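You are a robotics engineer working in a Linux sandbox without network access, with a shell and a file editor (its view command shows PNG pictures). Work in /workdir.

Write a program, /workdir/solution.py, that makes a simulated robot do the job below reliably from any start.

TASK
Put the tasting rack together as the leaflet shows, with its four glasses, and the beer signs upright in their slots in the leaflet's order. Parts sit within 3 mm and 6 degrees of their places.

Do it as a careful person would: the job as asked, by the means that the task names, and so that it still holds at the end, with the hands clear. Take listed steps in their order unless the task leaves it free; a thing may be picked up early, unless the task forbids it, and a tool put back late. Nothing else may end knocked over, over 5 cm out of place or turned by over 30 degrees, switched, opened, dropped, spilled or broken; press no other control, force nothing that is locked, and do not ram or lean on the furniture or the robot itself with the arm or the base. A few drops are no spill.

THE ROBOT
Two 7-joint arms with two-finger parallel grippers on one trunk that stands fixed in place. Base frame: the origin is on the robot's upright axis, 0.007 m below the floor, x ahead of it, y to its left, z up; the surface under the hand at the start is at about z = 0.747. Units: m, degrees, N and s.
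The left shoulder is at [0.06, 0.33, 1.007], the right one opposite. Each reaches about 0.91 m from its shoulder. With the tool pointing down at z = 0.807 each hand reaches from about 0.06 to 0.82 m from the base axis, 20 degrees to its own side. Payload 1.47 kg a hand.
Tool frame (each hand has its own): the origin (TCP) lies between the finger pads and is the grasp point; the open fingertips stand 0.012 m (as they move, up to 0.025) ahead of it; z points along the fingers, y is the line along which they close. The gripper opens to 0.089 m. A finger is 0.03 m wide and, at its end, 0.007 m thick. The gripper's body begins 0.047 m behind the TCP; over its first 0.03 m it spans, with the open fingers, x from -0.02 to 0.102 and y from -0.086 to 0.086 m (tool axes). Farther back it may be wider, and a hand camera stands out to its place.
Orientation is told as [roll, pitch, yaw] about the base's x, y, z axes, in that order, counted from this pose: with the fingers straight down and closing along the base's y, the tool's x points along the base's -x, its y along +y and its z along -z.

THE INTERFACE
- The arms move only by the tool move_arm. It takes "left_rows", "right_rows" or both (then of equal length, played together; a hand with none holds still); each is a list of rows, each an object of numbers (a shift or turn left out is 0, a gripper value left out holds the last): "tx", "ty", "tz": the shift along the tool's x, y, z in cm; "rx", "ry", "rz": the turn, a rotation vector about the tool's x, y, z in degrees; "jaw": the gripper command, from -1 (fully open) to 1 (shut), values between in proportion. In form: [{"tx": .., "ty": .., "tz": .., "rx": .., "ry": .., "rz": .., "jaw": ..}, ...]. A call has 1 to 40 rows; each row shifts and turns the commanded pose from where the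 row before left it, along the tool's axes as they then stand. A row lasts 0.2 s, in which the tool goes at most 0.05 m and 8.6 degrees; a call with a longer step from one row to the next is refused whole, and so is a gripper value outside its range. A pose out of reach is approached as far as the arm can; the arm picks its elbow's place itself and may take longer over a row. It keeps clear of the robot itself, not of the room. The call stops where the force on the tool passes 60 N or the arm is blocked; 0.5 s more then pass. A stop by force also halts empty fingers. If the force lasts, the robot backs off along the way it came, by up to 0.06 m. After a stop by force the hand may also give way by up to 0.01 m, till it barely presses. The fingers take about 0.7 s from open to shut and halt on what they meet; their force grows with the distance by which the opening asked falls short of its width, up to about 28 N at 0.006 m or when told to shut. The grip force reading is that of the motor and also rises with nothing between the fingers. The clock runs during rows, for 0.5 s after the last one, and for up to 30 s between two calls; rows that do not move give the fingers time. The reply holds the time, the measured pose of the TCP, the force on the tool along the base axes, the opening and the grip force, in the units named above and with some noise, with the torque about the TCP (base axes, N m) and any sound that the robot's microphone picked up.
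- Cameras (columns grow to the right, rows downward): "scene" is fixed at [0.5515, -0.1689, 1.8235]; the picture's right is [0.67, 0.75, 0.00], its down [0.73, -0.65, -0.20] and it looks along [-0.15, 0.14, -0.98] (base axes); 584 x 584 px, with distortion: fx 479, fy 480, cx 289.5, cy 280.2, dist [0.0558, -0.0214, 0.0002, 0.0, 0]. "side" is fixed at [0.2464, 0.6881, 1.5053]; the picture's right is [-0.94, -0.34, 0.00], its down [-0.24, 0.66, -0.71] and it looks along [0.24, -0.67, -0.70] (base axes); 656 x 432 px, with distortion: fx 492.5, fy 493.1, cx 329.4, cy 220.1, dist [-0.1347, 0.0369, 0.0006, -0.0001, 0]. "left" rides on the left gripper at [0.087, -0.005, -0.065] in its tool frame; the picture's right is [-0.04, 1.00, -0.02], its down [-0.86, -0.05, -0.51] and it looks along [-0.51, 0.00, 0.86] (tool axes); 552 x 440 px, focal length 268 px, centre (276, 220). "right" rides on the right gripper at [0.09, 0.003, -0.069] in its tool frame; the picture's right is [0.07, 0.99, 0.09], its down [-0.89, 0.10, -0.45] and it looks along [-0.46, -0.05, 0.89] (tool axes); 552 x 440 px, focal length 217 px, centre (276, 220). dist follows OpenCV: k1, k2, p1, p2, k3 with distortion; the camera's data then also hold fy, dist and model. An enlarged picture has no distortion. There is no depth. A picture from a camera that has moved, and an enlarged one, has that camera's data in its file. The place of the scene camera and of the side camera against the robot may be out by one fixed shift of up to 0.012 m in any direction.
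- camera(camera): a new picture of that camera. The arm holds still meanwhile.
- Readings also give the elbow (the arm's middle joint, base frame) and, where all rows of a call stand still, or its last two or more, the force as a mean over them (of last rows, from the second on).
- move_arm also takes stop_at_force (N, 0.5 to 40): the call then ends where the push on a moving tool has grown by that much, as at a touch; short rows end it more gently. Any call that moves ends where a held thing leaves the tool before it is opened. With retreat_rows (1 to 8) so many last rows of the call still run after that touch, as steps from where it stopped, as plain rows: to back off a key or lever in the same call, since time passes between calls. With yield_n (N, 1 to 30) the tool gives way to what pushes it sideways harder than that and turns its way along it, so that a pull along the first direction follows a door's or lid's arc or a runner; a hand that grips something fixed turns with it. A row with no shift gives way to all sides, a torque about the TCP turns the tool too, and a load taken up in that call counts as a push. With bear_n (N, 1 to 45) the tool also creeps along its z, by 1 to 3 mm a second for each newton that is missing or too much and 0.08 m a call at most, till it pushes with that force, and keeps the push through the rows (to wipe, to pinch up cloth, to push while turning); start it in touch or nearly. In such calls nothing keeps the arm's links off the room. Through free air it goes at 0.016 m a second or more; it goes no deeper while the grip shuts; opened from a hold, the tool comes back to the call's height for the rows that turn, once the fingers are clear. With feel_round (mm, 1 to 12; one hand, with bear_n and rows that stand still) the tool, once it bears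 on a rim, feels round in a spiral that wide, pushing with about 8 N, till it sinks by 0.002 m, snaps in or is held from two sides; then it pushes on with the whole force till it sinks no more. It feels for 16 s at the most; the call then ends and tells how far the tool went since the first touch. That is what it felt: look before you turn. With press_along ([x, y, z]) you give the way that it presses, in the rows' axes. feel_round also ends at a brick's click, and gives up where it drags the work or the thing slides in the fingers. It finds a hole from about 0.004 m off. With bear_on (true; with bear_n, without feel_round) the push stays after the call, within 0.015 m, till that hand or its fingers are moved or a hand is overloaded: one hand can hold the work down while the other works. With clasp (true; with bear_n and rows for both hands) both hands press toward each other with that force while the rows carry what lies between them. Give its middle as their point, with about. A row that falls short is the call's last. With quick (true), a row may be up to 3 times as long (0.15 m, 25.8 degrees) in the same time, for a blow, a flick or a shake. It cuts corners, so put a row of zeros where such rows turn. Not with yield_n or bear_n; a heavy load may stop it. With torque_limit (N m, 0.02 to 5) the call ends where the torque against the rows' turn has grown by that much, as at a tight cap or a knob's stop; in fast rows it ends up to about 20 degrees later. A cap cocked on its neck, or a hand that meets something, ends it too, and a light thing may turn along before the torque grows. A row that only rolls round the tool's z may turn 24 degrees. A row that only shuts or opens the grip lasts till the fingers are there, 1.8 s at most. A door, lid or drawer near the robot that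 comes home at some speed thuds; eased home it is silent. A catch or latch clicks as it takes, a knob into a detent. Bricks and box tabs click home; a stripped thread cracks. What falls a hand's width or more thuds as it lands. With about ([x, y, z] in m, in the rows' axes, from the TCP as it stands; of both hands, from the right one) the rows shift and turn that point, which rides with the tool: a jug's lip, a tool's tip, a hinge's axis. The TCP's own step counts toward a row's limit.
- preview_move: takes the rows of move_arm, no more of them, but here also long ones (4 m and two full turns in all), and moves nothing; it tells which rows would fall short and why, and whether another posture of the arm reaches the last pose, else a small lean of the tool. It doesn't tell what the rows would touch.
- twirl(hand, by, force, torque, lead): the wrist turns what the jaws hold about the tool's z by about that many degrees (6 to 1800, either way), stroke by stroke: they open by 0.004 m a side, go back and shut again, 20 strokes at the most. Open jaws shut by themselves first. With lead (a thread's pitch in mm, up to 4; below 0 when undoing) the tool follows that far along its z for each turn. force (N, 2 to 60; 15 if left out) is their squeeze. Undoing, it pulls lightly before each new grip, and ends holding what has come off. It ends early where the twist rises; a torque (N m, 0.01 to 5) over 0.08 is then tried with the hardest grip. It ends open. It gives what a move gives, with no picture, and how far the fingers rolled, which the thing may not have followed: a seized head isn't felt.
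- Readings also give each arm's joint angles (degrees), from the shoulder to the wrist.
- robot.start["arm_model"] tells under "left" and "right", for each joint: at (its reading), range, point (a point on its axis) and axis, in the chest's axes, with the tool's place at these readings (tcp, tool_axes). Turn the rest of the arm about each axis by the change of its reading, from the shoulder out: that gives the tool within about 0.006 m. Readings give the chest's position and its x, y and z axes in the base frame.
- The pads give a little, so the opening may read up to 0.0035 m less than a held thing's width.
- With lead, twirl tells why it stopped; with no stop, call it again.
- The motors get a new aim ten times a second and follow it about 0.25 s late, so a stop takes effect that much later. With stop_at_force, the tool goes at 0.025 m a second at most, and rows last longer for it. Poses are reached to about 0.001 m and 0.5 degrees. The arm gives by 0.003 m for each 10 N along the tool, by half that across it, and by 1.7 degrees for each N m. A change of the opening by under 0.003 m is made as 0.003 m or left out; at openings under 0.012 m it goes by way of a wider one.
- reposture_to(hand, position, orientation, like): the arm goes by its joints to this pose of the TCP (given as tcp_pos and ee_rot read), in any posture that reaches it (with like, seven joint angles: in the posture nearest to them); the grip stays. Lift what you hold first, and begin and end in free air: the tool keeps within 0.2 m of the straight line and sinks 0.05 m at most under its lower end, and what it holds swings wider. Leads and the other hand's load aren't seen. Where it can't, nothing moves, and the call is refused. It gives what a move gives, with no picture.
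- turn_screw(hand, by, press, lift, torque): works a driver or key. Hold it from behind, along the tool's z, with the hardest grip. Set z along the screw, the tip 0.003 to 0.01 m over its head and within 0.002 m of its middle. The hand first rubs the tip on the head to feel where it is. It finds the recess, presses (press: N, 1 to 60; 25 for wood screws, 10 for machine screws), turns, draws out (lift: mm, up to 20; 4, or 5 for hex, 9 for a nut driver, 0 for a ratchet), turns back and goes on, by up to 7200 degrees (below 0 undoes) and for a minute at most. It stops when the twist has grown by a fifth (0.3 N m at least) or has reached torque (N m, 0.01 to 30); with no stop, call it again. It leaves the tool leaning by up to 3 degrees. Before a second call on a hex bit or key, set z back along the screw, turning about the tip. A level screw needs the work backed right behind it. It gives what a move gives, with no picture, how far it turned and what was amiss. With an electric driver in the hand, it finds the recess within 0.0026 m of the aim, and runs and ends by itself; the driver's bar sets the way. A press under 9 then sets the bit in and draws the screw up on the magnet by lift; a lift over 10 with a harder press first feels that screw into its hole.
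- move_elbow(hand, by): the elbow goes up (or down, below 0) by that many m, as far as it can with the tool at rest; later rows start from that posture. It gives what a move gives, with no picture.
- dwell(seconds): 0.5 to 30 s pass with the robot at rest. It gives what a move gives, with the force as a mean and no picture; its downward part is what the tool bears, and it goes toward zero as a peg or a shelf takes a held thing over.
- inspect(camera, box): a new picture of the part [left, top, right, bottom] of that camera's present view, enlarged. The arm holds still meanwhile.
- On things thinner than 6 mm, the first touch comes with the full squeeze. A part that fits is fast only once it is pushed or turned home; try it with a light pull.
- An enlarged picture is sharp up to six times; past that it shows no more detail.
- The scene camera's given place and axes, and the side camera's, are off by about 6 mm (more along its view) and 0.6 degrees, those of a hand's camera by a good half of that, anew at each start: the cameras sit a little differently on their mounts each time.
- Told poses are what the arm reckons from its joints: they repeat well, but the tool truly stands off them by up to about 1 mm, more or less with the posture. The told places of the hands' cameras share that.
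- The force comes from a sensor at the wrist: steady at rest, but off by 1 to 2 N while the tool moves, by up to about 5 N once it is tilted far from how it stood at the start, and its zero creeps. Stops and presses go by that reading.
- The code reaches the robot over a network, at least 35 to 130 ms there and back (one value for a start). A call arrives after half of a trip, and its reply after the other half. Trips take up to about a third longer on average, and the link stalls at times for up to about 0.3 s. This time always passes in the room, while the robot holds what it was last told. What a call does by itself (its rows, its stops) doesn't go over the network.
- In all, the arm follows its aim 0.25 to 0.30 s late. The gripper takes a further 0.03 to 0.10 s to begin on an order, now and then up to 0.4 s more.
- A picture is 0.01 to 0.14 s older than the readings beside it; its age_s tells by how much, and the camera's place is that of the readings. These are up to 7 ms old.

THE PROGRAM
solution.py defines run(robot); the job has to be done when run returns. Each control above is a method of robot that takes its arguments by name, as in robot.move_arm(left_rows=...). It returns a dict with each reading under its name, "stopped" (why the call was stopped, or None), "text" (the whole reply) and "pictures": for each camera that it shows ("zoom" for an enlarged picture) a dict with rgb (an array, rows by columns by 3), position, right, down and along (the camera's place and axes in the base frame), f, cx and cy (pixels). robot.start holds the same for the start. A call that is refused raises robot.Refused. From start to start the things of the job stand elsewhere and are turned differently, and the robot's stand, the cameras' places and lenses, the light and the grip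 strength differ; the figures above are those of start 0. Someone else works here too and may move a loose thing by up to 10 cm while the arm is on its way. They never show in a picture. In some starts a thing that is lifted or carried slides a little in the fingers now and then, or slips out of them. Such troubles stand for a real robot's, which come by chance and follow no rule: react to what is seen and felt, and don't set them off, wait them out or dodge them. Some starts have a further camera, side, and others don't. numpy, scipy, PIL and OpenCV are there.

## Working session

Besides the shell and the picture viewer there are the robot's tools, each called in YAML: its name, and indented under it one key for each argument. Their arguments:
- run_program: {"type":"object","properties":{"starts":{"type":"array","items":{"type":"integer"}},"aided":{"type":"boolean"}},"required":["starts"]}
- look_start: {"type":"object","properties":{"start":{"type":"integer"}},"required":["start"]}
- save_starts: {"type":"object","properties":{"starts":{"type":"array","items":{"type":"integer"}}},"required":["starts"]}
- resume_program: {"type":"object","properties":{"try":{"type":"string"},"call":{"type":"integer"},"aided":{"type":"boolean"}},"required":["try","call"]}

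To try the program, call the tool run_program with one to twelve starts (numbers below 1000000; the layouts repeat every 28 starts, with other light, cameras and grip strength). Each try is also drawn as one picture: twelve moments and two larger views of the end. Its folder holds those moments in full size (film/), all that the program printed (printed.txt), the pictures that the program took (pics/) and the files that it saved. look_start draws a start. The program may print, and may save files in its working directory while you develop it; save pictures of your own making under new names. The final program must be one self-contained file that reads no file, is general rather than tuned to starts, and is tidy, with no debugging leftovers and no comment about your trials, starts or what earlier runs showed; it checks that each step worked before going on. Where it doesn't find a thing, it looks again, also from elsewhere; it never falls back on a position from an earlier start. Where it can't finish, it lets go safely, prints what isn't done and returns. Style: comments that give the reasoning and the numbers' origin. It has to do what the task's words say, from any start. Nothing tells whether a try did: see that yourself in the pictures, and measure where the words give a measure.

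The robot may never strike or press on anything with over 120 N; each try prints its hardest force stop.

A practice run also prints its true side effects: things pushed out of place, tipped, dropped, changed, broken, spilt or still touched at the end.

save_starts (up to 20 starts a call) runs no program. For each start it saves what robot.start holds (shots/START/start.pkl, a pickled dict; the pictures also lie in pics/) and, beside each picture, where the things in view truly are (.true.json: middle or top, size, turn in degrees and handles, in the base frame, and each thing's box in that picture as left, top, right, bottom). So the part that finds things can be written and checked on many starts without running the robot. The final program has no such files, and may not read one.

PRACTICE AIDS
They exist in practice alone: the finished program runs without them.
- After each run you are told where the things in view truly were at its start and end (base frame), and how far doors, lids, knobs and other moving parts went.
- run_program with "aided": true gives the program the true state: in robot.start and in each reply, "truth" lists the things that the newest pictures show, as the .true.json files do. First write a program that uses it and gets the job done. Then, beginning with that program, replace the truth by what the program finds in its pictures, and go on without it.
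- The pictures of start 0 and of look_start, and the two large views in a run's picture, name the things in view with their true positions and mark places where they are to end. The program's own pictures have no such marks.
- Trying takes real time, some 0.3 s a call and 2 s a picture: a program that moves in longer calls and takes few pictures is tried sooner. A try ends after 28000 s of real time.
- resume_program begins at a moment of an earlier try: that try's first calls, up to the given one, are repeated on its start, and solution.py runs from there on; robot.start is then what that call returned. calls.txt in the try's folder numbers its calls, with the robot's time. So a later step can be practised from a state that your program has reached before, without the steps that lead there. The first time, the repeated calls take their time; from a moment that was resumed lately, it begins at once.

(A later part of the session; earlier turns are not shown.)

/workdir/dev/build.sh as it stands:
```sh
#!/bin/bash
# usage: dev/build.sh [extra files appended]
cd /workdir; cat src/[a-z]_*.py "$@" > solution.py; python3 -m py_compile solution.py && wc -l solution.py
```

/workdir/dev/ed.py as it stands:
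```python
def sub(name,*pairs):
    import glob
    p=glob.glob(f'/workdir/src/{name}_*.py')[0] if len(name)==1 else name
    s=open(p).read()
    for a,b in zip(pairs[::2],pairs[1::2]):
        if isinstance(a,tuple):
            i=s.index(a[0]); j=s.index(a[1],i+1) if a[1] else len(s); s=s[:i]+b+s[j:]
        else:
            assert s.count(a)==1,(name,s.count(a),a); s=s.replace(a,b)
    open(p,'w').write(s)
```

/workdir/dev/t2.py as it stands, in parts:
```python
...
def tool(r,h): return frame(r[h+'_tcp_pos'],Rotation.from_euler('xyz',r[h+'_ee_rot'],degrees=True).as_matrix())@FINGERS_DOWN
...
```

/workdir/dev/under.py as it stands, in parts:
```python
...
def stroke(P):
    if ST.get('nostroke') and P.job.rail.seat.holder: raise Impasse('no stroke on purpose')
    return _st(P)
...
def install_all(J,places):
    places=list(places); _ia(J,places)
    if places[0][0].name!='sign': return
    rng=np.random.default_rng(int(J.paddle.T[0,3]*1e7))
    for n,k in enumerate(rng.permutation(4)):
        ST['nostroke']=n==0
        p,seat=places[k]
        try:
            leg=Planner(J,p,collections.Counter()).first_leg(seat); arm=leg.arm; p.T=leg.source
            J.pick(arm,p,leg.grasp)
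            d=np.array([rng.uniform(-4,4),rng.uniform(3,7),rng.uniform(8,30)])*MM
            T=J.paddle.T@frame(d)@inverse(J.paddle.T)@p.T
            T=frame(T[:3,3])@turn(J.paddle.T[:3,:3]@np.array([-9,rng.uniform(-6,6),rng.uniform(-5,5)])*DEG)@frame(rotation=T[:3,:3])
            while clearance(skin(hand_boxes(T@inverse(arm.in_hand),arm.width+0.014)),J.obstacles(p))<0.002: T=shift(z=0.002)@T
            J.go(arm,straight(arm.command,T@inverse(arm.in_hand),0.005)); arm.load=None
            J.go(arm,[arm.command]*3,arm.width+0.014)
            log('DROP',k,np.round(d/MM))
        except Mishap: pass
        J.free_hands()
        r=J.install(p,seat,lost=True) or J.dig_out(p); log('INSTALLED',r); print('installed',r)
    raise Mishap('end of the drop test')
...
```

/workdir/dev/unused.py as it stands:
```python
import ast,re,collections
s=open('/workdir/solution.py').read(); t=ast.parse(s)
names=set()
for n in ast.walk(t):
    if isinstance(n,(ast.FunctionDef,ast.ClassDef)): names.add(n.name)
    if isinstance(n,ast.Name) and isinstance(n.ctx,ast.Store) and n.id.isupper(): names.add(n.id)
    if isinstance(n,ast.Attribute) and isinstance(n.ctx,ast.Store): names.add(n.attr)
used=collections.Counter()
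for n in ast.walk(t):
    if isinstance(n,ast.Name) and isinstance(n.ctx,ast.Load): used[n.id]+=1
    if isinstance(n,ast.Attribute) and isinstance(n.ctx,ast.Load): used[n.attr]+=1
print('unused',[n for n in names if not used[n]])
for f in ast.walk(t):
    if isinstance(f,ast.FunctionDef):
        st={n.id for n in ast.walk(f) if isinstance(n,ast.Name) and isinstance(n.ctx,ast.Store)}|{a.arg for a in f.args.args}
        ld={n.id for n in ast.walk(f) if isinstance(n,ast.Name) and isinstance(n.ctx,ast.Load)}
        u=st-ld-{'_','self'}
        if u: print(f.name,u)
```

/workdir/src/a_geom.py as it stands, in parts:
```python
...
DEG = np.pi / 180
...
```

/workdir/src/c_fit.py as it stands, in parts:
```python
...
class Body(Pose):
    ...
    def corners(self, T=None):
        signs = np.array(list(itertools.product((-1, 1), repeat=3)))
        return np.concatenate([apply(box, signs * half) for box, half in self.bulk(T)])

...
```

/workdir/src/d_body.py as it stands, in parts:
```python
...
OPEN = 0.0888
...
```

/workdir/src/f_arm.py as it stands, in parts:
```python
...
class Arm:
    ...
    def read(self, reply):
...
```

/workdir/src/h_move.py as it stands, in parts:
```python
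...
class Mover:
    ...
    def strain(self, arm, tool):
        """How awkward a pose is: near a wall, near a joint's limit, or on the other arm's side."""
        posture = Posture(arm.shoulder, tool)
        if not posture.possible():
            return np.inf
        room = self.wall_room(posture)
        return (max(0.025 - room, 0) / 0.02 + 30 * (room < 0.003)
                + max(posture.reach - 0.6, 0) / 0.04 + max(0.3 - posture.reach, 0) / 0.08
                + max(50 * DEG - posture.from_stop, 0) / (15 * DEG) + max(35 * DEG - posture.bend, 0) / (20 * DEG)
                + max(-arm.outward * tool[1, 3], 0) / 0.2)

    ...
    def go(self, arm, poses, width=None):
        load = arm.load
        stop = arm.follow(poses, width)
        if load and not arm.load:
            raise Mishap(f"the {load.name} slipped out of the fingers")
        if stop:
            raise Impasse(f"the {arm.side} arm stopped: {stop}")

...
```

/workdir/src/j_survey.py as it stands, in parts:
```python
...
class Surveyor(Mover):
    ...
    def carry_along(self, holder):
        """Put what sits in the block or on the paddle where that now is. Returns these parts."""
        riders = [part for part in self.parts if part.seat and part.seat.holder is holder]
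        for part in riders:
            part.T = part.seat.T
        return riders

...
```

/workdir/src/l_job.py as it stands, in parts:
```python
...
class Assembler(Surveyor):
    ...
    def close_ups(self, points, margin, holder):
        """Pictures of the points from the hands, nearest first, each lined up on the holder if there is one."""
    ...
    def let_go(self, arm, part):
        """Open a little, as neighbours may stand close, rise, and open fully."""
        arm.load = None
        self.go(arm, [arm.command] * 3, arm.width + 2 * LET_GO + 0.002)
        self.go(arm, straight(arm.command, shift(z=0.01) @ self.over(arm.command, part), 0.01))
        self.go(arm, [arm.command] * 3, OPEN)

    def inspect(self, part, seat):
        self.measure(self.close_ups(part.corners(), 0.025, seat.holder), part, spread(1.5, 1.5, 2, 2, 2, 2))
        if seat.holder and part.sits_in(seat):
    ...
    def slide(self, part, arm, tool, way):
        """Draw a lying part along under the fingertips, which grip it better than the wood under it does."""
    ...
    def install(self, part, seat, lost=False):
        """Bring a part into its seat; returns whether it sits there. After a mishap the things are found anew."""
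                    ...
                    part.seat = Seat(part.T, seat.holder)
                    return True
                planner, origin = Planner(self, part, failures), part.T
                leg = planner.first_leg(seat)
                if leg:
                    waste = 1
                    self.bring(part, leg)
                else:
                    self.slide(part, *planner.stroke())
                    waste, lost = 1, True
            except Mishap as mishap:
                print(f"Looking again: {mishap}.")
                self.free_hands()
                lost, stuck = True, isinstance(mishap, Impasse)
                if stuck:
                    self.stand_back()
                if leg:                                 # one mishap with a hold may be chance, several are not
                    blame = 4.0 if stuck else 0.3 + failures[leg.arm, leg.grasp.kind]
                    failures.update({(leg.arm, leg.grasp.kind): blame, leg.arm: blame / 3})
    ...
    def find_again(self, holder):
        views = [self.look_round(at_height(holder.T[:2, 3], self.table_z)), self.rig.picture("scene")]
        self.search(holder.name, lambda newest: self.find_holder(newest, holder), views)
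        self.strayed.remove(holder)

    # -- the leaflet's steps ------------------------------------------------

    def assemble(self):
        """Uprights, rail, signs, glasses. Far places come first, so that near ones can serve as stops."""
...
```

```bash
cd /workdir && cat > /tmp/e7.py <<'EOF'
exec(open('dev/ed.py').read())
sub('h','''                + max(-arm.outward * tool[1, 3], 0) / 0.2)''','''                + max(24 * DEG - posture.bend, 0) / (1.5 * DEG)   # a wrist as straight as that may flip over
                + max(-arm.outward * tool[1, 3], 0) / 0.2)''')
sub('l','''        self.go(arm, [arm.command] * 3, OPEN)

    def free_hands''','''        self.go(arm, [arm.command] * 3, OPEN)
        self.close_ups(part.corners(), 0.08, self.paddle)   # the rack may have been drawn along

    def free_hands''',
'''                    self.slide(part, *planner.stroke())
                    waste, lost = 1, True
''','''                    stroke = planner.stroke()
                    waste, lost = 1, True
                    self.slide(part, *stroke)
''',
'''        self.strayed.remove(holder)
''','''        self.strayed.remove(holder)
        # What has shifted the paddle may also have raised the rail, unless glasses weigh that down.
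        if self.rail in self.carry_along(holder) and not any(glass.seat for glass in self.glasses):
            self.install(self.rail, self.places[self.rail], lost=True)
''')
EOF
python3 /tmp/e7.py; sed -n '/def install(/,/return False/p' src/l_job.py; sed -i "s/        ST\['nostroke'\]=n==0/        ST['nostroke']=False/" dev/under.py; dev/build.sh dev/dbg.py dev/under.py
```

```text
    def install(self, part, seat, lost=False):
        """Bring a part into its seat; returns whether it sits there. After a mishap the things are found anew."""
        failures, origin, patience = collections.Counter(), part.T, 12
        while patience > 0:
            leg, waste = None, 5                        # where nothing was moved, another round finds little new
            try:
                for holder in list(self.strayed):
                    self.find_again(holder)
                if lost:
                    self.locate(part, [origin, seat.T])
                    lost = False
                if part.evidence < 1.0:
                    self.find_top(part)
                if part.sits_in(seat):
                    part.seat = Seat(part.T, seat.holder)
                    return True
                planner, origin = Planner(self, part, failures), part.T
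                leg = planner.first_leg(seat)
                if leg:
                    waste = 1
                    self.bring(part, leg)
                else:
                    stroke = planner.stroke()
                    waste, lost = 1, True
                    self.slide(part, *stroke)
            except Mishap as mishap:
                print(f"Looking again: {mishap}.")
                self.free_hands()
                lost, stuck = True, isinstance(mishap, Impasse)
                if stuck:
                    self.stand_back()
                if leg:                                 # one mishap with a hold may be chance, several are not
                    blame = 4.0 if stuck else 0.3 + failures[leg.arm, leg.grasp.kind]
                    failures.update({(leg.arm, leg.grasp.kind): blame, leg.arm: blame / 3})
            patience -= waste
        return False
2836 solution.py
```

run_program:
  starts: [283,284,287,288]
  aided: true

```text
start 283: the program ran to its end; ended at 1101 s after 577 calls; force stops 0; side effects: none; picture: runs/042_start283/film.png
truly, at the start (base frame, m): tasting paddle middle [0.512, 0.086, 0.751], turned -100.0 degrees; rack upright middle [0.509, -0.377, 0.782], turned 100.0 degrees; rack upright middle [0.615, -0.359, 0.782], turned 100.0 degrees; glass rail middle [0.643, 0.06, 0.76], turned 82.0 degrees; tasting glass middle [0.47, 0.426, 0.79], turned -142.0 degrees; tasting glass middle [0.666, 0.393, 0.79], turned -121.0 degrees; tasting glass middle [0.799, 0.213, 0.79], turned 56.0 degrees; tasting glass middle [0.866, 0.368, 0.79], turned -154.0 degrees; yellow beer sign middle [0.63, -0.27, 0.773], turned 100.0 degrees; green beer sign middle [0.465, -0.298, 0.773], turned 100.0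 degrees; red beer sign middle [0.52, -0.288, 0.773], turned -80.0 degrees; black beer sign middle [0.575, -0.279, 0.773], turned -80.0 degrees; slotted block middle [0.554, -0.321, 0.751], turned -80.0 degrees; wooden rest middle [0.654, 0.043, 0.747], turned -87.0 degrees; rack leaflet middle [0.861, -0.075, 0.885], turned -96.0 degrees
truly, at the end (base frame, m): tasting paddle middle [0.514, 0.086, 0.751], turned -99.0 degrees; rack upright middle [0.567, 0.279, 0.782], turned -99.0 degrees; rack upright middle [0.517, -0.03, 0.782], turned 81.0 degrees; glass rail middle [0.543, 0.125, 0.81], turned 81.0 degrees; tasting glass middle [0.47, 0.426, 0.79], turned -142.0 degrees; tasting glass middle [0.666, 0.393, 0.79], turned -121.0 degrees; tasting glass middle [0.799, 0.213, 0.79], turned 56.0 degrees; tasting glass middle [0.866, 0.368, 0.79], turned -154.0 degrees; yellow beer sign middle [0.499, 0.238, 0.773], turned -99.0 degrees; green beer sign middle [0.489, 0.169, 0.773], turned 81.0 degrees; red beer sign middle [0.476, 0.099, 0.773], turned -99.0 degrees; black beer sign middle [0.466, 0.03, 0.773], turned -99.0 degrees; slotted block middle [0.554, -0.321, 0.751], turned -80.0 degrees; wooden rest middle [0.654, 0.043, 0.747], turned -87.0 degrees; rack leaflet middle [0.861, -0.075, 0.885], turned -96.0 degrees
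Looking again: the left arm stopped: stopped in row 18 (left hand): the held thing left the tool; the commanded pose is now the measured one.
installed True
installed True
installed True
installed True
Giving up: end of the drop test.
Not in place: glass, glass, glass, glass.
BAD brgy u[(0.4), (0.4)] r[(1.1)] s[(0.5), (1.3), (0.4), (1.1)] g[(335.7), (290.8), (257.7), (196.7)]

start 284: the program ran to its end; ended at 1516 s after 645 calls; force stops 0; side effects: none; picture: runs/042_start284/film.png
truly, at the start (base frame, m): tasting paddle middle [0.5, 0.117, 0.755], turned -97.0 degrees; rack upright middle [0.426, -0.241, 0.784], turned 97.0 degrees; rack upright middle [0.523, -0.229, 0.784], turned 97.0 degrees; glass rail middle [0.666, -0.028, 0.765], turned 80.0 degrees; tasting glass middle [0.78, 0.4, 0.791], turned 33.0 degrees; tasting glass middle [0.421, 0.302, 0.791], turned 148.0 degrees; tasting glass middle [0.628, 0.244, 0.791], turned 103.0 degrees; tasting glass middle [0.649, 0.429, 0.791], turned 104.0 degrees; red beer sign middle [0.49, -0.155, 0.776], turned -83.0 degrees; green beer sign middle [0.541, -0.149, 0.776], turned -83.0 degrees; yellow beer sign middle [0.44, -0.161, 0.776], turned 97.0 degrees; black beer sign middle [0.39, -0.167, 0.776], turned 97.0 degrees; slotted block middle [0.469, -0.192, 0.755], turned -83.0 degrees; wooden rest middle [0.666, -0.028, 0.753], turned -100.0 degrees
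truly, at the end (base frame, m): tasting paddle middle [0.501, 0.117, 0.755], turned -97.0 degrees; rack upright middle [0.543, 0.294, 0.784], turned 83.0 degrees; rack upright middle [0.508, 0.011, 0.784], turned 83.0 degrees; glass rail middle [0.526, 0.153, 0.809], turned 83.0 degrees; tasting glass middle [0.78, 0.4, 0.791], turned 33.0 degrees; tasting glass middle [0.421, 0.302, 0.791], turned 148.0 degrees; tasting glass middle [0.628, 0.244, 0.791], turned 103.0 degrees; tasting glass middle [0.649, 0.429, 0.791], turned 104.0 degrees; red beer sign middle [0.483, 0.255, 0.776], turned -98.0 degrees; green beer sign middle [0.474, 0.191, 0.776], turned -97.0 degrees; yellow beer sign middle [0.467, 0.127, 0.776], turned 83.0 degrees; black beer sign middle [0.459, 0.064, 0.776], turned 83.0 degrees; slotted block middle [0.469, -0.192, 0.755], turned -83.0 degrees; wooden rest middle [0.666, -0.028, 0.753], turned -100.0 degrees
installed True
installed True
Looking again: no hand can bring the sign to its place.
Looking again: no hand can bring the sign to its place.
Looking again: no place for the right hand to wait.
Looking again: no place for the right hand to wait.
installed True
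installed True
Giving up: end of the drop test.
Not in place: glass, glass, glass, glass.
BAD bygr u[(0.5), (0.5)] r[(0.8)] s[(0.9), (0.7), (1.5), (0.5)] g[(220.0), (163.9), (116.5), (92.5)]

start 287: the program ran to its end; ended at 1861 s after 985 calls; force stops 0; side effects: none; picture: runs/042_start287/film.png
truly, at the start (base frame, m): tasting paddle middle [0.542, 0.134, 0.744], turned -80.0 degrees; rack upright middle [0.673, -0.269, 0.772], turned 123.0 degrees; rack upright middle [0.753, -0.216, 0.772], turned 123.0 degrees; glass rail middle [0.667, 0.081, 0.754], turned 81.0 degrees; tasting glass middle [0.451, 0.544, 0.78], turned -91.0 degrees; tasting glass middle [0.571, 0.482, 0.78], turned -173.0 degrees; tasting glass middle [0.419, 0.173, 0.78], turned 168.0 degrees; tasting glass middle [0.499, 0.368, 0.78], turned 23.0 degrees; red beer sign middle [0.65, -0.192, 0.764], turned 123.0 degrees; green beer sign middle [0.608, -0.219, 0.764], turned 123.0 degrees; yellow beer sign middle [0.733, -0.137, 0.764], turned -57.0 degrees; black beer sign middle [0.692, -0.164, 0.764], turned -57.0 degrees; slotted block middle [0.689, -0.206, 0.744], turned -57.0 degrees; wooden rest middle [0.678, 0.083, 0.742], turned -80.0 degrees; rack leaflet middle [0.839, 0.254, 0.87], turned -76.0 degrees
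truly, at the end (base frame, m): tasting paddle middle [0.505, 0.152, 0.744], turned -69.0 degrees; rack upright middle [0.458, 0.325, 0.772], turned 111.0 degrees; rack upright middle [0.56, 0.064, 0.772], turned 111.0 degrees; glass rail middle [0.509, 0.194, 0.797], turned 111.0 degrees; tasting glass middle [0.451, 0.544, 0.78], turned -91.0 degrees; tasting glass middle [0.571, 0.482, 0.78], turned -173.0 degrees; tasting glass middle [0.418, 0.172, 0.78], turned 168.0 degrees; tasting glass middle [0.495, 0.374, 0.78], turned 20.0 degrees; red beer sign middle [0.424, 0.264, 0.764], turned 112.0 degrees; green beer sign middle [0.447, 0.205, 0.764], turned 111.0 degrees; yellow beer sign middle [0.471, 0.146, 0.764], turned 112.0 degrees; black beer sign middle [0.494, 0.087, 0.764], turned -68.0 degrees; wooden rest middle [0.679, 0.083, 0.742], turned -80.0 degrees; rack leaflet middle [0.839, 0.254, 0.87], turned -76.0 degrees; slotted block middle [0.691, -0.206, 0.744], turned -56.0 degrees
installed True
Looking again: no hand can bring the sign to its place.
Looking again: the paddle is not where it was.
Looking again: the sign slipped out of the fingers.
Looking again: the sign slipped out of the fingers.
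installed True
Looking again: no hand can bring the sign to its place.
Looking again: no hand can bring the sign to its place.
Looking again: no hand can bring the sign to its place.
Looking again: the sign slipped out of the fingers.
installed True
CRASH AttributeError("'NoneType' object has no attribute 'arm'")
BAD by/1gr u[(0.6), (0.6)] r[(0.9)] s[(0.8), (0.9), (0.9), (0.9)] g[(142.9), (104.2), (96.5), (94.9)]

start 288: the program ran to its end; ended at 1078 s after 551 calls; force stops 0; side effects: none; picture: runs/042_start288/film.png
truly, at the start (base frame, m): tasting paddle middle [0.409, -0.033, 0.743], turned -84.0 degrees; rack upright middle [0.348, -0.466, 0.772], turned 110.0 degrees; rack upright middle [0.442, -0.431, 0.772], turned 110.0 degrees; glass rail middle [0.656, -0.203, 0.749], turned -79.0 degrees; tasting glass middle [0.432, 0.317, 0.781], turned 89.0 degrees; tasting glass middle [0.555, 0.243, 0.781], turned 21.0 degrees; tasting glass middle [0.607, 0.351, 0.781], turned 21.0 degrees; tasting glass middle [0.709, 0.165, 0.781], turned -105.0 degrees; red beer sign middle [0.343, -0.382, 0.764], turned 110.0 degrees; green beer sign middle [0.392, -0.364, 0.764], turned -70.0 degrees; yellow beer sign middle [0.294, -0.4, 0.764], turned -70.0 degrees; black beer sign middle [0.441, -0.347, 0.764], turned 110.0 degrees; slotted block middle [0.38, -0.406, 0.743], turned -70.0 degrees; wooden rest middle [0.619, -0.142, 0.741], turned -100.0 degrees
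truly, at the end (base frame, m): 
installed True
installed True
installed True
installed True
Giving up: end of the drop test.
Not in place: glass, glass, glass, glass.
no truth
```

```bash
cd /workdir && ls src dev bak && cat dev/build.sh && dev/build.sh && python3 dev/unused.py; awk 'length>120' src/*.py; wc -l solution.py; mkdir -p bak/src8 && cp src/* bak/src8/ 2>/dev/null; ls bak/src8
```

```text
bak:
k_plan_old.py
solution_019.py
solution_031.py
src1
src2
src3
src4
src5
src6
src7

dev:
balls.py
base.py
build.sh
d.sh
dbg.py
dims.py
drop.py
ed.py
flip.py
ik.py
l.sh
leaflets.pkl
lib.py
m.png
m2.png
mont.py
probe.py
rect.py
s.py
summ.py
t1.py
t10.py
t11.py
t12.py
t13.py
t14.py
t15.py
t16.py
t17.py
t18.py
t19.py
t2.py
t20.py
t21.py
t22.py
t23.py
t24.py
t25.py
t26.py
t27.py
t28.py
t29.py
t3.py
t30.py
t31.py
t32.py
t4.py
t5.py
t6.py
t7.py
t8.py
t9.py
top.py
under.py
unused.py
v.py
v.sh
x1.py
x2.py
x3.py
x4.py

src:
a_geom.py
b_shapes.py
c_fit.py
d_body.py
e_find.py
f_arm.py
g_rig.py
h_move.py
i_parts.py
j_survey.py
k_plan.py
l_job.py
#!/bin/bash
# usage: dev/build.sh [extra files appended]
cd /workdir; cat src/[a-z]_*.py "$@" > solution.py; python3 -m py_compile solution.py && wc -l solution.py
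2696 solution.py
unused ['run']
pieces {'eye'}
2696 solution.py
a_geom.py
b_shapes.py
c_fit.py
d_body.py
e_find.py
f_arm.py
g_rig.py
h_move.py
i_parts.py
j_survey.py
k_plan.py
l_job.py
```

run_program:
  starts: [292,293,294,295,296,297,298,299,300,301,302,303]

```text
start 292: the program ran to its end; ended at 459 s after 243 calls; force stops 0; side effects: none; picture: runs/043_start292/film.png
truly, at the start (base frame, m): tasting paddle middle [0.31, 0.119, 0.74], turned 84.0 degrees; rack upright middle [0.354, -0.365, 0.772], turned 64.0 degrees; rack upright middle [0.451, -0.412, 0.772], turned -117.0 degrees; glass rail middle [0.539, -0.023, 0.747], turned 70.0 degrees; tasting glass middle [0.456, 0.221, 0.78], turned 26.0 degrees; tasting glass middle [0.656, 0.403, 0.78], turned -105.0 degrees; tasting glass middle [0.554, 0.283, 0.78], turned 10.0 degrees; tasting glass middle [0.471, 0.352, 0.78], turned -100.0 degrees; red beer sign middle [0.364, -0.274, 0.763], turned 64.0 degrees; green beer sign middle [0.465, -0.323, 0.763], turned -116.0 degrees; yellow beer sign middle [0.516, -0.347, 0.763], turned -116.0 degrees; black beer sign middle [0.414, -0.298, 0.763], turned 64.0 degrees; wooden rest middle [0.564, 0.045, 0.736], turned -91.0 degrees; slotted block middle [0.423, -0.345, 0.74], turned -116.0 degrees; rack leaflet middle [0.731, -0.08, 0.857], turned -95.0 degrees
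truly, at the end (base frame, m): tasting paddle middle [0.311, 0.12, 0.74], turned 84.0 degrees; rack upright middle [0.268, -0.077, 0.772], turned 84.0 degrees; rack upright middle [0.302, 0.237, 0.772], turned -96.0 degrees; glass rail middle [0.285, 0.08, 0.8], turned 84.0 degrees; tasting glass middle [0.281, 0.043, 0.8], turned 21.0 degrees; tasting glass middle [0.289, 0.114, 0.8], turned -111.0 degrees; tasting glass middle [0.297, 0.186, 0.8], turned 4.0 degrees; tasting glass middle [0.273, -0.028, 0.8], turned -106.0 degrees; red beer sign middle [0.333, -0.033, 0.763], turned 83.0 degrees; green beer sign middle [0.341, 0.037, 0.763], turned -96.0 degrees; yellow beer sign middle [0.349, 0.109, 0.763], turned -96.0 degrees; black beer sign middle [0.357, 0.179, 0.763], turned 84.0 degrees; wooden rest middle [0.564, 0.045, 0.736], turned -91.0 degrees; slotted block middle [0.423, -0.344, 0.74], turned -116.0 degrees; rack leaflet middle [0.731, -0.08, 0.857], turned -95.0 degrees
The rack is complete.

start 293: the program ran to its end; ended at 772 s after 376 calls; force stops 0; side effects: none; picture: runs/043_start293/film.png
truly, at the start (base frame, m): tasting paddle middle [0.496, 0.166, 0.739], turned -91.0 degrees; rack upright middle [0.428, -0.222, 0.768], turned 93.0 degrees; rack upright middle [0.528, -0.217, 0.768], turned 93.0 degrees; glass rail middle [0.721, 0.096, 0.736], turned -86.0 degrees; tasting glass middle [0.385, 0.344, 0.776], turned 59.0 degrees; tasting glass middle [0.362, 0.479, 0.776], turned 118.0 degrees; tasting glass middle [0.574, 0.534, 0.776], turned -94.0 degrees; tasting glass middle [0.58, 0.46, 0.776], turned 147.0 degrees; red beer sign middle [0.395, -0.144, 0.76], turned -87.0 degrees; green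 beer sign middle [0.447, -0.141, 0.76], turned 93.0 degrees; yellow beer sign middle [0.499, -0.138, 0.76], turned 93.0 degrees; black beer sign middle [0.551, -0.135, 0.76], turned -87.0 degrees; slotted block middle [0.475, -0.174, 0.739], turned -87.0 degrees; wooden rest middle [0.643, 0.192, 0.737], turned 94.0 degrees
truly, at the end (base frame, m): tasting paddle middle [0.496, 0.166, 0.739], turned -91.0 degrees; rack upright middle [0.52, 0.353, 0.768], turned 89.0 degrees; rack upright middle [0.515, 0.06, 0.768], turned 89.0 degrees; glass rail middle [0.518, 0.207, 0.794], turned -91.0 degrees; tasting glass middle [0.516, 0.107, 0.795], turned 59.0 degrees; tasting glass middle [0.518, 0.173, 0.795], turned 113.0 degrees; tasting glass middle [0.519, 0.305, 0.795], turned -94.0 degrees; tasting glass middle [0.518, 0.239, 0.795], turned 147.0 degrees; red beer sign middle [0.463, 0.307, 0.76], turned 89.0 degrees; green beer sign middle [0.462, 0.24, 0.76], turned 89.0 degrees; yellow beer sign middle [0.461, 0.175, 0.76], turned 89.0 degrees; black beer sign middle [0.459, 0.108, 0.76], turned -91.0 degrees; wooden rest middle [0.643, 0.192, 0.737], turned 94.0 degrees; slotted block middle [0.475, -0.174, 0.739], turned -87.0 degrees; rack leaflet middle [0.873, 0.221, 0.867], turned -89.0 degrees
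Looking again: the rail did not come up.
Looking again: the rail is not where it should be.
Looking again: the sign slipped out of the fingers.
Looking again: the sign slipped out of the fingers.
Looking again: the glass is not where it should be.
The rack is complete.

start 294: the program ran to its end; ended at 500 s after 263 calls; force stops 0; side effects: none; picture: runs/043_start294/film.png
truly, at the start (base frame, m): tasting paddle middle [0.512, 0.123, 0.751], turned -79.0 degrees; rack upright middle [0.586, -0.212, 0.779], turned -87.0 degrees; rack upright middle [0.683, -0.209, 0.779], turned 92.0 degrees; glass rail middle [0.676, 0.188, 0.757], turned 103.0 degrees; tasting glass middle [0.595, 0.48, 0.787], turned 29.0 degrees; tasting glass middle [0.415, 0.484, 0.787], turned 7.0 degrees; tasting glass middle [0.457, 0.375, 0.787], turned 143.0 degrees; tasting glass middle [0.605, 0.592, 0.787], turned 131.0 degrees; red beer sign middle [0.607, -0.134, 0.771], turned -88.0 degrees; green beer sign middle [0.657, -0.132, 0.771], turned 92.0 degrees; yellow beer sign middle [0.708, -0.131, 0.771], turned -88.0 degrees; black beer sign middle [0.557, -0.135, 0.771], turned 92.0 degrees; slotted block middle [0.633, -0.167, 0.751], turned -88.0 degrees; wooden rest middle [0.634, 0.229, 0.748], turned -82.0 degrees
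truly, at the end (base frame, m): tasting paddle middle [0.512, 0.123, 0.751], turned -79.0 degrees; rack upright middle [0.497, 0.303, 0.779], turned 101.0 degrees; rack upright middle [0.551, 0.026, 0.779], turned 101.0 degrees; glass rail middle [0.524, 0.164, 0.804], turned 101.0 degrees; tasting glass middle [0.531, 0.132, 0.804], turned 40.0 degrees; tasting glass middle [0.518, 0.195, 0.804], turned 19.0 degrees; tasting glass middle [0.543, 0.07, 0.804], turned 148.0 degrees; tasting glass middle [0.506, 0.258, 0.804], turned 143.0 degrees; red beer sign middle [0.452, 0.249, 0.771], turned -79.0 degrees; green beer sign middle [0.465, 0.186, 0.771], turned 101.0 degrees; yellow beer sign middle [0.477, 0.123, 0.771], turned -79.0 degrees; black beer sign middle [0.489, 0.06, 0.771], turned 101.0 degrees; wooden rest middle [0.634, 0.229, 0.748], turned -82.0 degrees; slotted block middle [0.633, -0.167, 0.751], turned -88.0 degrees; rack leaflet middle [0.867, 0.168, 0.872], turned -80.0 degrees
Looking again: the sign did not come up.
The rack is complete.

start 295: the program ran to its end; ended at 690 s after 345 calls; force stops 0; side effects: none; picture: runs/043_start295/film.png
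truly, at the start (base frame, m): tasting paddle middle [0.513, 0.05, 0.756], turned -73.0 degrees; rack upright middle [0.618, -0.341, 0.787], turned 125.0 degrees; rack upright middle [0.705, -0.281, 0.787], turned 123.0 degrees; glass rail middle [0.615, 0.162, 0.766], turned -66.0 degrees; tasting glass middle [0.468, 0.463, 0.796], turned 164.0 degrees; tasting glass middle [0.357, 0.505, 0.796], turned -172.0 degrees; tasting glass middle [0.34, 0.232, 0.796], turned 98.0 degrees; tasting glass middle [0.553, 0.513, 0.796], turned -25.0 degrees; red beer sign middle [0.591, -0.257, 0.779], turned -55.0 degrees; green beer sign middle [0.681, -0.195, 0.779], turned -55.0 degrees; yellow beer sign middle [0.546, -0.289, 0.779], turned -55.0 degrees; black beer sign middle [0.636, -0.226, 0.779], turned -55.0 degrees; wooden rest middle [0.624, 0.153, 0.753], turned -82.0 degrees; slotted block middle [0.634, -0.272, 0.756], turned -55.0 degrees; rack leaflet middle [0.794, 0.282, 0.876], turned -90.0 degrees
truly, at the end (base frame, m): tasting paddle middle [0.513, 0.05, 0.756], turned -73.0 degrees; rack upright middle [0.476, 0.244, 0.787], turned 107.0 degrees; rack upright middle [0.566, -0.05, 0.787], turned -73.0 degrees; glass rail middle [0.521, 0.097, 0.814], turned -73.0 degrees; tasting glass middle [0.511, 0.129, 0.815], turned 151.0 degrees; tasting glass middle [0.49, 0.196, 0.815], turned 175.0 degrees; tasting glass middle [0.552, -0.004, 0.815], turned 115.0 degrees; tasting glass middle [0.531, 0.062, 0.815], turned -38.0 degrees; red beer sign middle [0.434, 0.179, 0.779], turned -72.0 degrees; green beer sign middle [0.454, 0.113, 0.779], turned -73.0 degrees; yellow beer sign middle [0.475, 0.046, 0.779], turned -73.0 degrees; black beer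 sign middle [0.495, -0.02, 0.779], turned -73.0 degrees; wooden rest middle [0.625, 0.153, 0.753], turned -82.0 degrees; slotted block middle [0.634, -0.272, 0.756], turned -56.0 degrees; rack leaflet middle [0.794, 0.282, 0.876], turned -90.0 degrees
Looking again: the upright slipped out of the fingers.
Looking again: the upright slipped out of the fingers.
Looking again: the rail slipped out of the fingers.
Looking again: the glass is not where it should be.
The rack is complete.

start 296: the program ran to its end; ended at 469 s after 245 calls; force stops 0; side effects: none; picture: runs/043_start296/film.png
truly, at the start (base frame, m): tasting paddle middle [0.486, -0.045, 0.751], turned -92.0 degrees; rack upright middle [0.555, -0.411, 0.781], turned 79.0 degrees; rack upright middle [0.656, -0.43, 0.781], turned 79.0 degrees; glass rail middle [0.626, 0.076, 0.76], turned 79.0 degrees; tasting glass middle [0.705, 0.31, 0.789], turned 61.0 degrees; tasting glass middle [0.33, 0.189, 0.789], turned -19.0 degrees; tasting glass middle [0.469, 0.438, 0.789], turned -2.0 degrees; tasting glass middle [0.4, 0.28, 0.789], turned -59.0 degrees; red beer sign middle [0.594, -0.335, 0.773], turned -101.0 degrees; green beer sign middle [0.699, -0.355, 0.773], turned -101.0 degrees; yellow beer sign middle [0.647, -0.345, 0.773], turned 79.0 degrees; black beer sign middle [0.542, -0.325, 0.773], turned 79.0 degrees; slotted block middle [0.614, -0.375, 0.751], turned -101.0 degrees; wooden rest middle [0.621, 0.067, 0.748], turned -86.0 degrees
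truly, at the end (base frame, m): tasting paddle middle [0.487, -0.045, 0.751], turned -92.0 degrees; rack upright middle [0.513, 0.145, 0.781], turned 88.0 degrees; rack upright middle [0.504, -0.154, 0.781], turned 88.0 degrees; glass rail middle [0.509, -0.005, 0.808], turned 88.0 degrees; tasting glass middle [0.508, -0.039, 0.808], turned 59.0 degrees; tasting glass middle [0.507, -0.106, 0.808], turned 39.0 degrees; tasting glass middle [0.509, 0.028, 0.808], turned -4.0 degrees; tasting glass middle [0.512, 0.095, 0.808], turned -61.0 degrees; red beer sign middle [0.454, 0.099, 0.773], turned -92.0 degrees; green beer sign middle [0.452, 0.031, 0.773], turned -92.0 degrees; yellow beer sign middle [0.45, -0.037, 0.773], turned 88.0 degrees; black beer sign middle [0.448, -0.104, 0.773], turned 88.0 degrees; wooden rest middle [0.621, 0.067, 0.748], turned -86.0 degrees; rack leaflet middle [0.787, -0.009, 0.875], turned -89.0 degrees; slotted block middle [0.614, -0.375, 0.751], turned -101.0 degrees
The rack is complete.

start 297: the program ran to its end; ended at 484 s after 255 calls; force stops 0; side effects: none; picture: runs/043_start297/film.png
truly, at the start (base frame, m): tasting paddle middle [0.484, 0.042, 0.755], turned -102.0 degrees; rack upright middle [0.467, -0.326, 0.782], turned 92.0 degrees; rack upright middle [0.562, -0.322, 0.782], turned 92.0 degrees; glass rail middle [0.668, 0.104, 0.762], turned 99.0 degrees; tasting glass middle [0.423, 0.325, 0.79], turned -20.0 degrees; tasting glass middle [0.615, 0.566, 0.79], turned -17.0 degrees; tasting glass middle [0.352, 0.06, 0.79], turned -15.0 degrees; tasting glass middle [0.519, 0.389, 0.79], turned -119.0 degrees; red beer sign middle [0.536, -0.247, 0.775], turned 92.0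 degrees; green beer sign middle [0.437, -0.251, 0.775], turned -87.0 degrees; yellow beer sign middle [0.585, -0.245, 0.775], turned 92.0 degrees; black beer sign middle [0.487, -0.249, 0.775], turned 92.0 degrees; slotted block middle [0.513, -0.281, 0.755], turned -88.0 degrees; wooden rest middle [0.636, 0.125, 0.753], turned 77.0 degrees
truly, at the end (base frame, m): tasting paddle middle [0.484, 0.044, 0.755], turned -103.0 degrees; rack upright middle [0.542, 0.212, 0.782], turned 78.0 degrees; rack upright middle [0.481, -0.059, 0.782], turned 77.0 degrees; glass rail middle [0.511, 0.076, 0.807], turned 77.0 degrees; tasting glass middle [0.532, 0.168, 0.807], turned -3.0 degrees; tasting glass middle [0.505, 0.045, 0.807], turned -30.0 degrees; tasting glass middle [0.519, 0.106, 0.807], turned -28.0 degrees; tasting glass middle [0.491, -0.016, 0.807], turned -133.0 degrees; red beer sign middle [0.48, 0.18, 0.775], turned 77.0 degrees; green beer sign middle [0.466, 0.119, 0.775], turned -103.0 degrees; yellow beer sign middle [0.452, 0.058, 0.775], turned 77.0 degrees; black beer sign middle [0.439, -0.003, 0.775], turned 77.0 degrees; wooden rest middle [0.636, 0.125, 0.753], turned 77.0 degrees; slotted block middle [0.513, -0.281, 0.755], turned -88.0 degrees; rack leaflet middle [0.88, 0.103, 0.887], turned -89.0 degrees
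Looking again: the glass is not where it should be.
The rack is complete.

start 298: the program ran to its end; ended at 482 s after 249 calls; force stops 0; side effects: none; picture: runs/043_start298/film.png
truly, at the start (base frame, m): tasting paddle middle [0.578, -0.067, 0.743], turned -76.0 degrees; rack upright middle [0.694, -0.469, 0.772], turned 94.0 degrees; rack upright middle [0.797, -0.462, 0.772], turned 94.0 degrees; glass rail middle [0.714, -0.024, 0.752], turned -67.0 degrees; tasting glass middle [0.713, 0.252, 0.781], turned -32.0 degrees; tasting glass middle [0.416, 0.269, 0.781], turned -12.0 degrees; tasting glass middle [0.602, 0.36, 0.781], turned -128.0 degrees; tasting glass middle [0.54, 0.19, 0.781], turned -47.0 degrees; red beer sign middle [0.767, -0.381, 0.764], turned 94.0 degrees; green beer sign middle [0.713, -0.385, 0.764], turned -86.0 degrees; yellow beer sign middle [0.82, -0.378, 0.764], turned 94.0 degrees; black beer sign middle [0.66, -0.389, 0.764], turned -86.0 degrees; wooden rest middle [0.73, -0.018, 0.74], turned -83.0 degrees
truly, at the end (base frame, m): tasting paddle middle [0.578, -0.067, 0.743], turned -76.0 degrees; rack upright middle [0.55, 0.123, 0.772], turned 105.0 degrees; rack upright middle [0.625, -0.167, 0.772], turned 105.0 degrees; glass rail middle [0.587, -0.022, 0.799], turned -75.0 degrees; tasting glass middle [0.596, -0.055, 0.799], turned -18.0 degrees; tasting glass middle [0.563, 0.077, 0.799], turned 4.0 degrees; tasting glass middle [0.58, 0.011, 0.799], turned -114.0 degrees; tasting glass middle [0.614, -0.121, 0.799], turned -3.0 degrees; red beer sign middle [0.507, 0.063, 0.764], turned 104.0 degrees; green beer sign middle [0.524, -0.003, 0.764], turned -76.0 degrees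; yellow beer sign middle [0.541, -0.068, 0.764], turned 105.0 degrees; black beer sign middle [0.557, -0.134, 0.764], turned -76.0 degrees; wooden rest middle [0.73, -0.018, 0.74], turned -83.0 degrees; rack leaflet middle [0.904, 0.006, 0.858], turned -82.0 degrees; slotted block middle [0.742, -0.419, 0.743], turned -86.0 degrees
The rack is complete.

start 299: the program ran to its end; ended at 476 s after 244 calls; force stops 0; side effects: none; picture: runs/043_start299/film.png
truly, at the start (base frame, m): tasting paddle middle [0.588, -0.055, 0.743], turned -70.0 degrees; rack upright middle [0.529, -0.417, 0.773], turned 94.0 degrees; rack upright middle [0.629, -0.414, 0.773], turned 92.0 degrees; glass rail middle [0.773, -0.034, 0.752], turned 84.0 degrees; tasting glass middle [0.559, 0.269, 0.781], turned 133.0 degrees; tasting glass middle [0.374, 0.237, 0.781], turned 55.0 degrees; tasting glass middle [0.435, 0.34, 0.781], turned -91.0 degrees; tasting glass middle [0.705, 0.212, 0.781], turned 115.0 degrees; red beer sign middle [0.498, -0.338, 0.765], turned -87.0 degrees; green beer sign middle [0.603, -0.334, 0.765], turned -88.0 degrees; yellow beer sign middle [0.55, -0.336, 0.765], turned 92.0 degrees; black beer sign middle [0.655, -0.333, 0.765], turned 92.0 degrees; slotted block middle [0.578, -0.371, 0.743], turned -88.0 degrees
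truly, at the end (base frame, m): tasting paddle middle [0.588, -0.055, 0.743], turned -70.0 degrees; rack upright middle [0.544, 0.128, 0.773], turned 110.0 degrees; rack upright middle [0.644, -0.148, 0.773], turned 110.0 degrees; glass rail middle [0.594, -0.01, 0.799], turned 110.0 degrees; tasting glass middle [0.629, -0.105, 0.799], turned -177.0 degrees; tasting glass middle [0.583, 0.021, 0.799], turned 48.0 degrees; tasting glass middle [0.56, 0.083, 0.799], turned -101.0 degrees; tasting glass middle [0.605, -0.043, 0.799], turned 105.0 degrees; red beer sign middle [0.507, 0.064, 0.765], turned -70.0 degrees; green beer sign middle [0.529, 0.002, 0.765], turned -70.0 degrees; yellow beer sign middle [0.552, -0.06, 0.765], turned 110.0 degrees; black beer sign middle [0.575, -0.124, 0.765], turned 110.0 degrees; wooden rest middle [0.74, -0.016, 0.74], turned -85.0 degrees; rack leaflet middle [0.942, -0.045, 0.862], turned -86.0 degrees
The rack is complete.

start 300: the program ran to its end; ended at 477 s after 252 calls; force stops 0; side effects: none; picture: runs/043_start300/film.png
truly, at the start (base frame, m): tasting paddle middle [0.525, -0.04, 0.757], turned -105.0 degrees; rack upright middle [0.504, -0.476, 0.787], turned 93.0 degrees; rack upright middle [0.607, -0.471, 0.787], turned 93.0 degrees; glass rail middle [0.711, -0.134, 0.766], turned -107.0 degrees; tasting glass middle [0.767, 0.288, 0.796], turned -114.0 degrees; tasting glass middle [0.455, 0.229, 0.796], turned -29.0 degrees; tasting glass middle [0.573, 0.354, 0.796], turned -97.0 degrees; tasting glass middle [0.676, 0.127, 0.796], turned 162.0 degrees; red beer sign middle [0.471, -0.394, 0.779], turned -87.0 degrees; green beer sign middle [0.579, -0.389, 0.779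], turned 93.0 degrees; yellow beer sign middle [0.632, -0.387, 0.779], turned -87.0 degrees; black beer sign middle [0.525, -0.392, 0.779], turned 93.0 degrees; slotted block middle [0.554, -0.427, 0.757], turned -87.0 degrees
truly, at the end (base frame, m): tasting paddle middle [0.525, -0.04, 0.757], turned -105.0 degrees; rack upright middle [0.597, 0.14, 0.787], turned -105.0 degrees; rack upright middle [0.516, -0.15, 0.787], turned 74.0 degrees; glass rail middle [0.556, -0.005, 0.814], turned -105.0 degrees; tasting glass middle [0.529, -0.105, 0.814], turned -100.0 degrees; tasting glass middle [0.584, 0.093, 0.814], turned -14.0 degrees; tasting glass middle [0.548, -0.039, 0.814], turned -82.0 degrees; tasting glass middle [0.566, 0.027, 0.814], turned 177.0 degrees; red beer sign middle [0.527, 0.109, 0.779], turned -106.0 degrees; green beer sign middle [0.51, 0.043, 0.779], turned 74.0 degrees; yellow beer sign middle [0.492, -0.022, 0.779], turned -106.0 degrees; black beer sign middle [0.474, -0.088, 0.779], turned 74.0 degrees; wooden rest middle [0.711, -0.135, 0.754], turned -107.0 degrees; rack leaflet middle [0.919, -0.141, 0.877], turned -100.0 degrees; slotted block middle [0.553, -0.427, 0.757], turned -87.0 degrees
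Looking again: the glass is not where it should be.
The rack is complete.

start 301: the program ran to its end; ended at 509 s after 258 calls; force stops 0; side effects: none; picture: runs/043_start301/film.png
truly, at the start (base frame, m): tasting paddle middle [0.512, -0.002, 0.743], turned -88.0 degrees; rack upright middle [0.496, -0.355, 0.774], turned 43.0 degrees; rack upright middle [0.569, -0.432, 0.774], turned 43.0 degrees; glass rail middle [0.655, 0.078, 0.752], turned 82.0 degrees; tasting glass middle [0.388, 0.189, 0.782], turned -20.0 degrees; tasting glass middle [0.619, 0.299, 0.782], turned -134.0 degrees; tasting glass middle [0.345, 0.506, 0.782], turned -155.0 degrees; tasting glass middle [0.374, 0.326, 0.782], turned 148.0 degrees; yellow beer sign middle [0.575, -0.315, 0.765], turned 43.0 degrees; green beer sign middle [0.613, -0.355, 0.765], turned 43.0 degrees; red beer sign middle [0.537, -0.275, 0.765], turned -137.0 degrees; black beer sign middle [0.651, -0.395, 0.765], turned -137.0 degrees; slotted block middle [0.567, -0.36, 0.743], turned -137.0 degrees; wooden rest middle [0.643, 0.074, 0.739], turned -93.0 degrees
truly, at the end (base frame, m): tasting paddle middle [0.513, 0.0, 0.743], turned -87.0 degrees; rack upright middle [0.525, 0.198, 0.774], turned 92.0 degrees; rack upright middle [0.539, -0.112, 0.774], turned 93.0 degrees; glass rail middle [0.532, 0.043, 0.801], turned 93.0 degrees; tasting glass middle [0.536, -0.062, 0.801], turned -17.0 degrees; tasting glass middle [0.533, 0.008, 0.801], turned -132.0 degrees; tasting glass middle [0.527, 0.147, 0.801], turned -152.0 degrees; tasting glass middle [0.531, 0.077, 0.801], turned 121.0 degrees; yellow beer sign middle [0.468, 0.146, 0.765], turned 92.0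 degrees; green beer sign middle [0.471, 0.076, 0.765], turned 93.0 degrees; red beer sign middle [0.475, 0.006, 0.765], turned -87.0 degrees; black beer sign middle [0.478, -0.064, 0.765], turned -88.0 degrees; wooden rest middle [0.644, 0.074, 0.739], turned -93.0 degrees; slotted block middle [0.567, -0.36, 0.743], turned -137.0 degrees; rack leaflet middle [0.855, -0.029, 0.875], turned -93.0 degrees
The rack is complete.

start 302: the program ran to its end; ended at 467 s after 241 calls; force stops 0; side effects: none; picture: runs/043_start302/film.png
truly, at the start (base frame, m): tasting paddle middle [0.402, 0.115, 0.744], turned 110.0 degrees; rack upright middle [0.53, -0.291, 0.774], turned 99.0 degrees; rack upright middle [0.633, -0.276, 0.774], turned 99.0 degrees; glass rail middle [0.541, 0.167, 0.752], turned 106.0 degrees; tasting glass middle [0.394, 0.56, 0.783], turned 147.0 degrees; tasting glass middle [0.47, 0.443, 0.783], turned -72.0 degrees; tasting glass middle [0.328, 0.41, 0.783], turned -44.0 degrees; tasting glass middle [0.63, 0.428, 0.783], turned 170.0 degrees; red beer sign middle [0.649, -0.189, 0.766], turned 99.0 degrees; green beer sign middle [0.596, -0.197, 0.766], turned 99.0 degrees; yellow beer sign middle [0.542, -0.205, 0.766], turned -82.0 degrees; black beer sign middle [0.488, -0.213, 0.766], turned -81.0 degrees; slotted block middle [0.574, -0.237, 0.744], turned -81.0 degrees; wooden rest middle [0.562, 0.165, 0.74], turned -66.0 degrees; rack leaflet middle [0.834, 0.076, 0.868], turned -88.0 degrees
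truly, at the end (base frame, m): tasting paddle middle [0.402, 0.116, 0.744], turned 110.0 degrees; rack upright middle [0.451, -0.074, 0.774], turned 110.0 degrees; rack upright middle [0.345, 0.212, 0.774], turned 110.0 degrees; glass rail middle [0.398, 0.069, 0.801], turned 110.0 degrees; tasting glass middle [0.434, -0.028, 0.802], turned 137.0 degrees; tasting glass middle [0.41, 0.037, 0.802], turned -82.0 degrees; tasting glass middle [0.363, 0.166, 0.802], turned -56.0 degrees; tasting glass middle [0.385, 0.1, 0.802], turned 158.0 degrees; red beer sign middle [0.488, -0.007, 0.766], turned 110.0 degrees; green beer sign middle [0.465, 0.057, 0.766], turned 110.0 degrees; yellow beer sign middle [0.441, 0.122, 0.766], turned -69.0 degrees; black beer sign middle [0.417, 0.186, 0.766], turned -69.0 degrees; slotted block middle [0.574, -0.237, 0.744], turned -81.0 degrees; wooden rest middle [0.561, 0.165, 0.74], turned -66.0 degrees
The rack is complete.

start 303: the program ran to its end; ended at 885 s after 421 calls; force stops 0; side effects: none; picture: runs/043_start303/film.png
truly, at the start (base frame, m): tasting paddle middle [0.42, 0.17, 0.745], turned 90.0 degrees; rack upright middle [0.308, -0.23, 0.773], turned 85.0 degrees; rack upright middle [0.402, -0.238, 0.773], turned 87.0 degrees; glass rail middle [0.591, 0.173, 0.754], turned 95.0 degrees; tasting glass middle [0.603, 0.642, 0.78], turned 151.0 degrees; tasting glass middle [0.423, 0.457, 0.78], turned 54.0 degrees; tasting glass middle [0.326, 0.522, 0.78], turned 134.0 degrees; tasting glass middle [0.568, 0.447, 0.78], turned 136.0 degrees; yellow beer sign middle [0.289, -0.153, 0.765], turned 85.0 degrees; green beer sign middle [0.337, -0.157, 0.765], turned 85.0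 degrees; red beer sign middle [0.386, -0.161, 0.765], turned 85.0 degrees; black beer sign middle [0.435, -0.165, 0.765], turned 85.0 degrees; slotted block middle [0.359, -0.192, 0.745], turned -95.0 degrees; wooden rest middle [0.588, 0.194, 0.742], turned -96.0 degrees
truly, at the end (base frame, m): tasting paddle middle [0.42, 0.171, 0.745], turned 90.0 degrees; rack upright middle [0.402, -0.004, 0.773], turned 90.0 degrees; rack upright middle [0.401, 0.27, 0.773], turned -90.0 degrees; glass rail middle [0.402, 0.133, 0.797], turned 90.0 degrees; tasting glass middle [0.402, 0.039, 0.797], turned 151.0 degrees; tasting glass middle [0.402, 0.163, 0.797], turned 55.0 degrees; tasting glass middle [0.402, 0.102, 0.797], turned 134.0 degrees; tasting glass middle [0.402, 0.225, 0.797], turned 137.0 degrees; yellow beer sign middle [0.455, 0.04, 0.765], turned -90.0 degrees; green beer sign middle [0.454, 0.102, 0.765], turned 90.0 degrees; red beer sign middle [0.454, 0.164, 0.765], turned 90.0 degrees; black beer sign middle [0.454, 0.226, 0.765], turned 90.0 degrees; rack leaflet middle [0.805, 0.103, 0.879], turned -91.0 degrees; wooden rest middle [0.588, 0.194, 0.742], turned -96.0 degrees; slotted block middle [0.358, -0.192, 0.745], turned -95.0 degrees
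Looking again: the upright slipped out of the fingers.
Looking again: the sign slipped out of the fingers.
Looking again: the sign slipped out of the fingers.
Looking again: the sign slipped out of the fingers.
The rack is complete.
```

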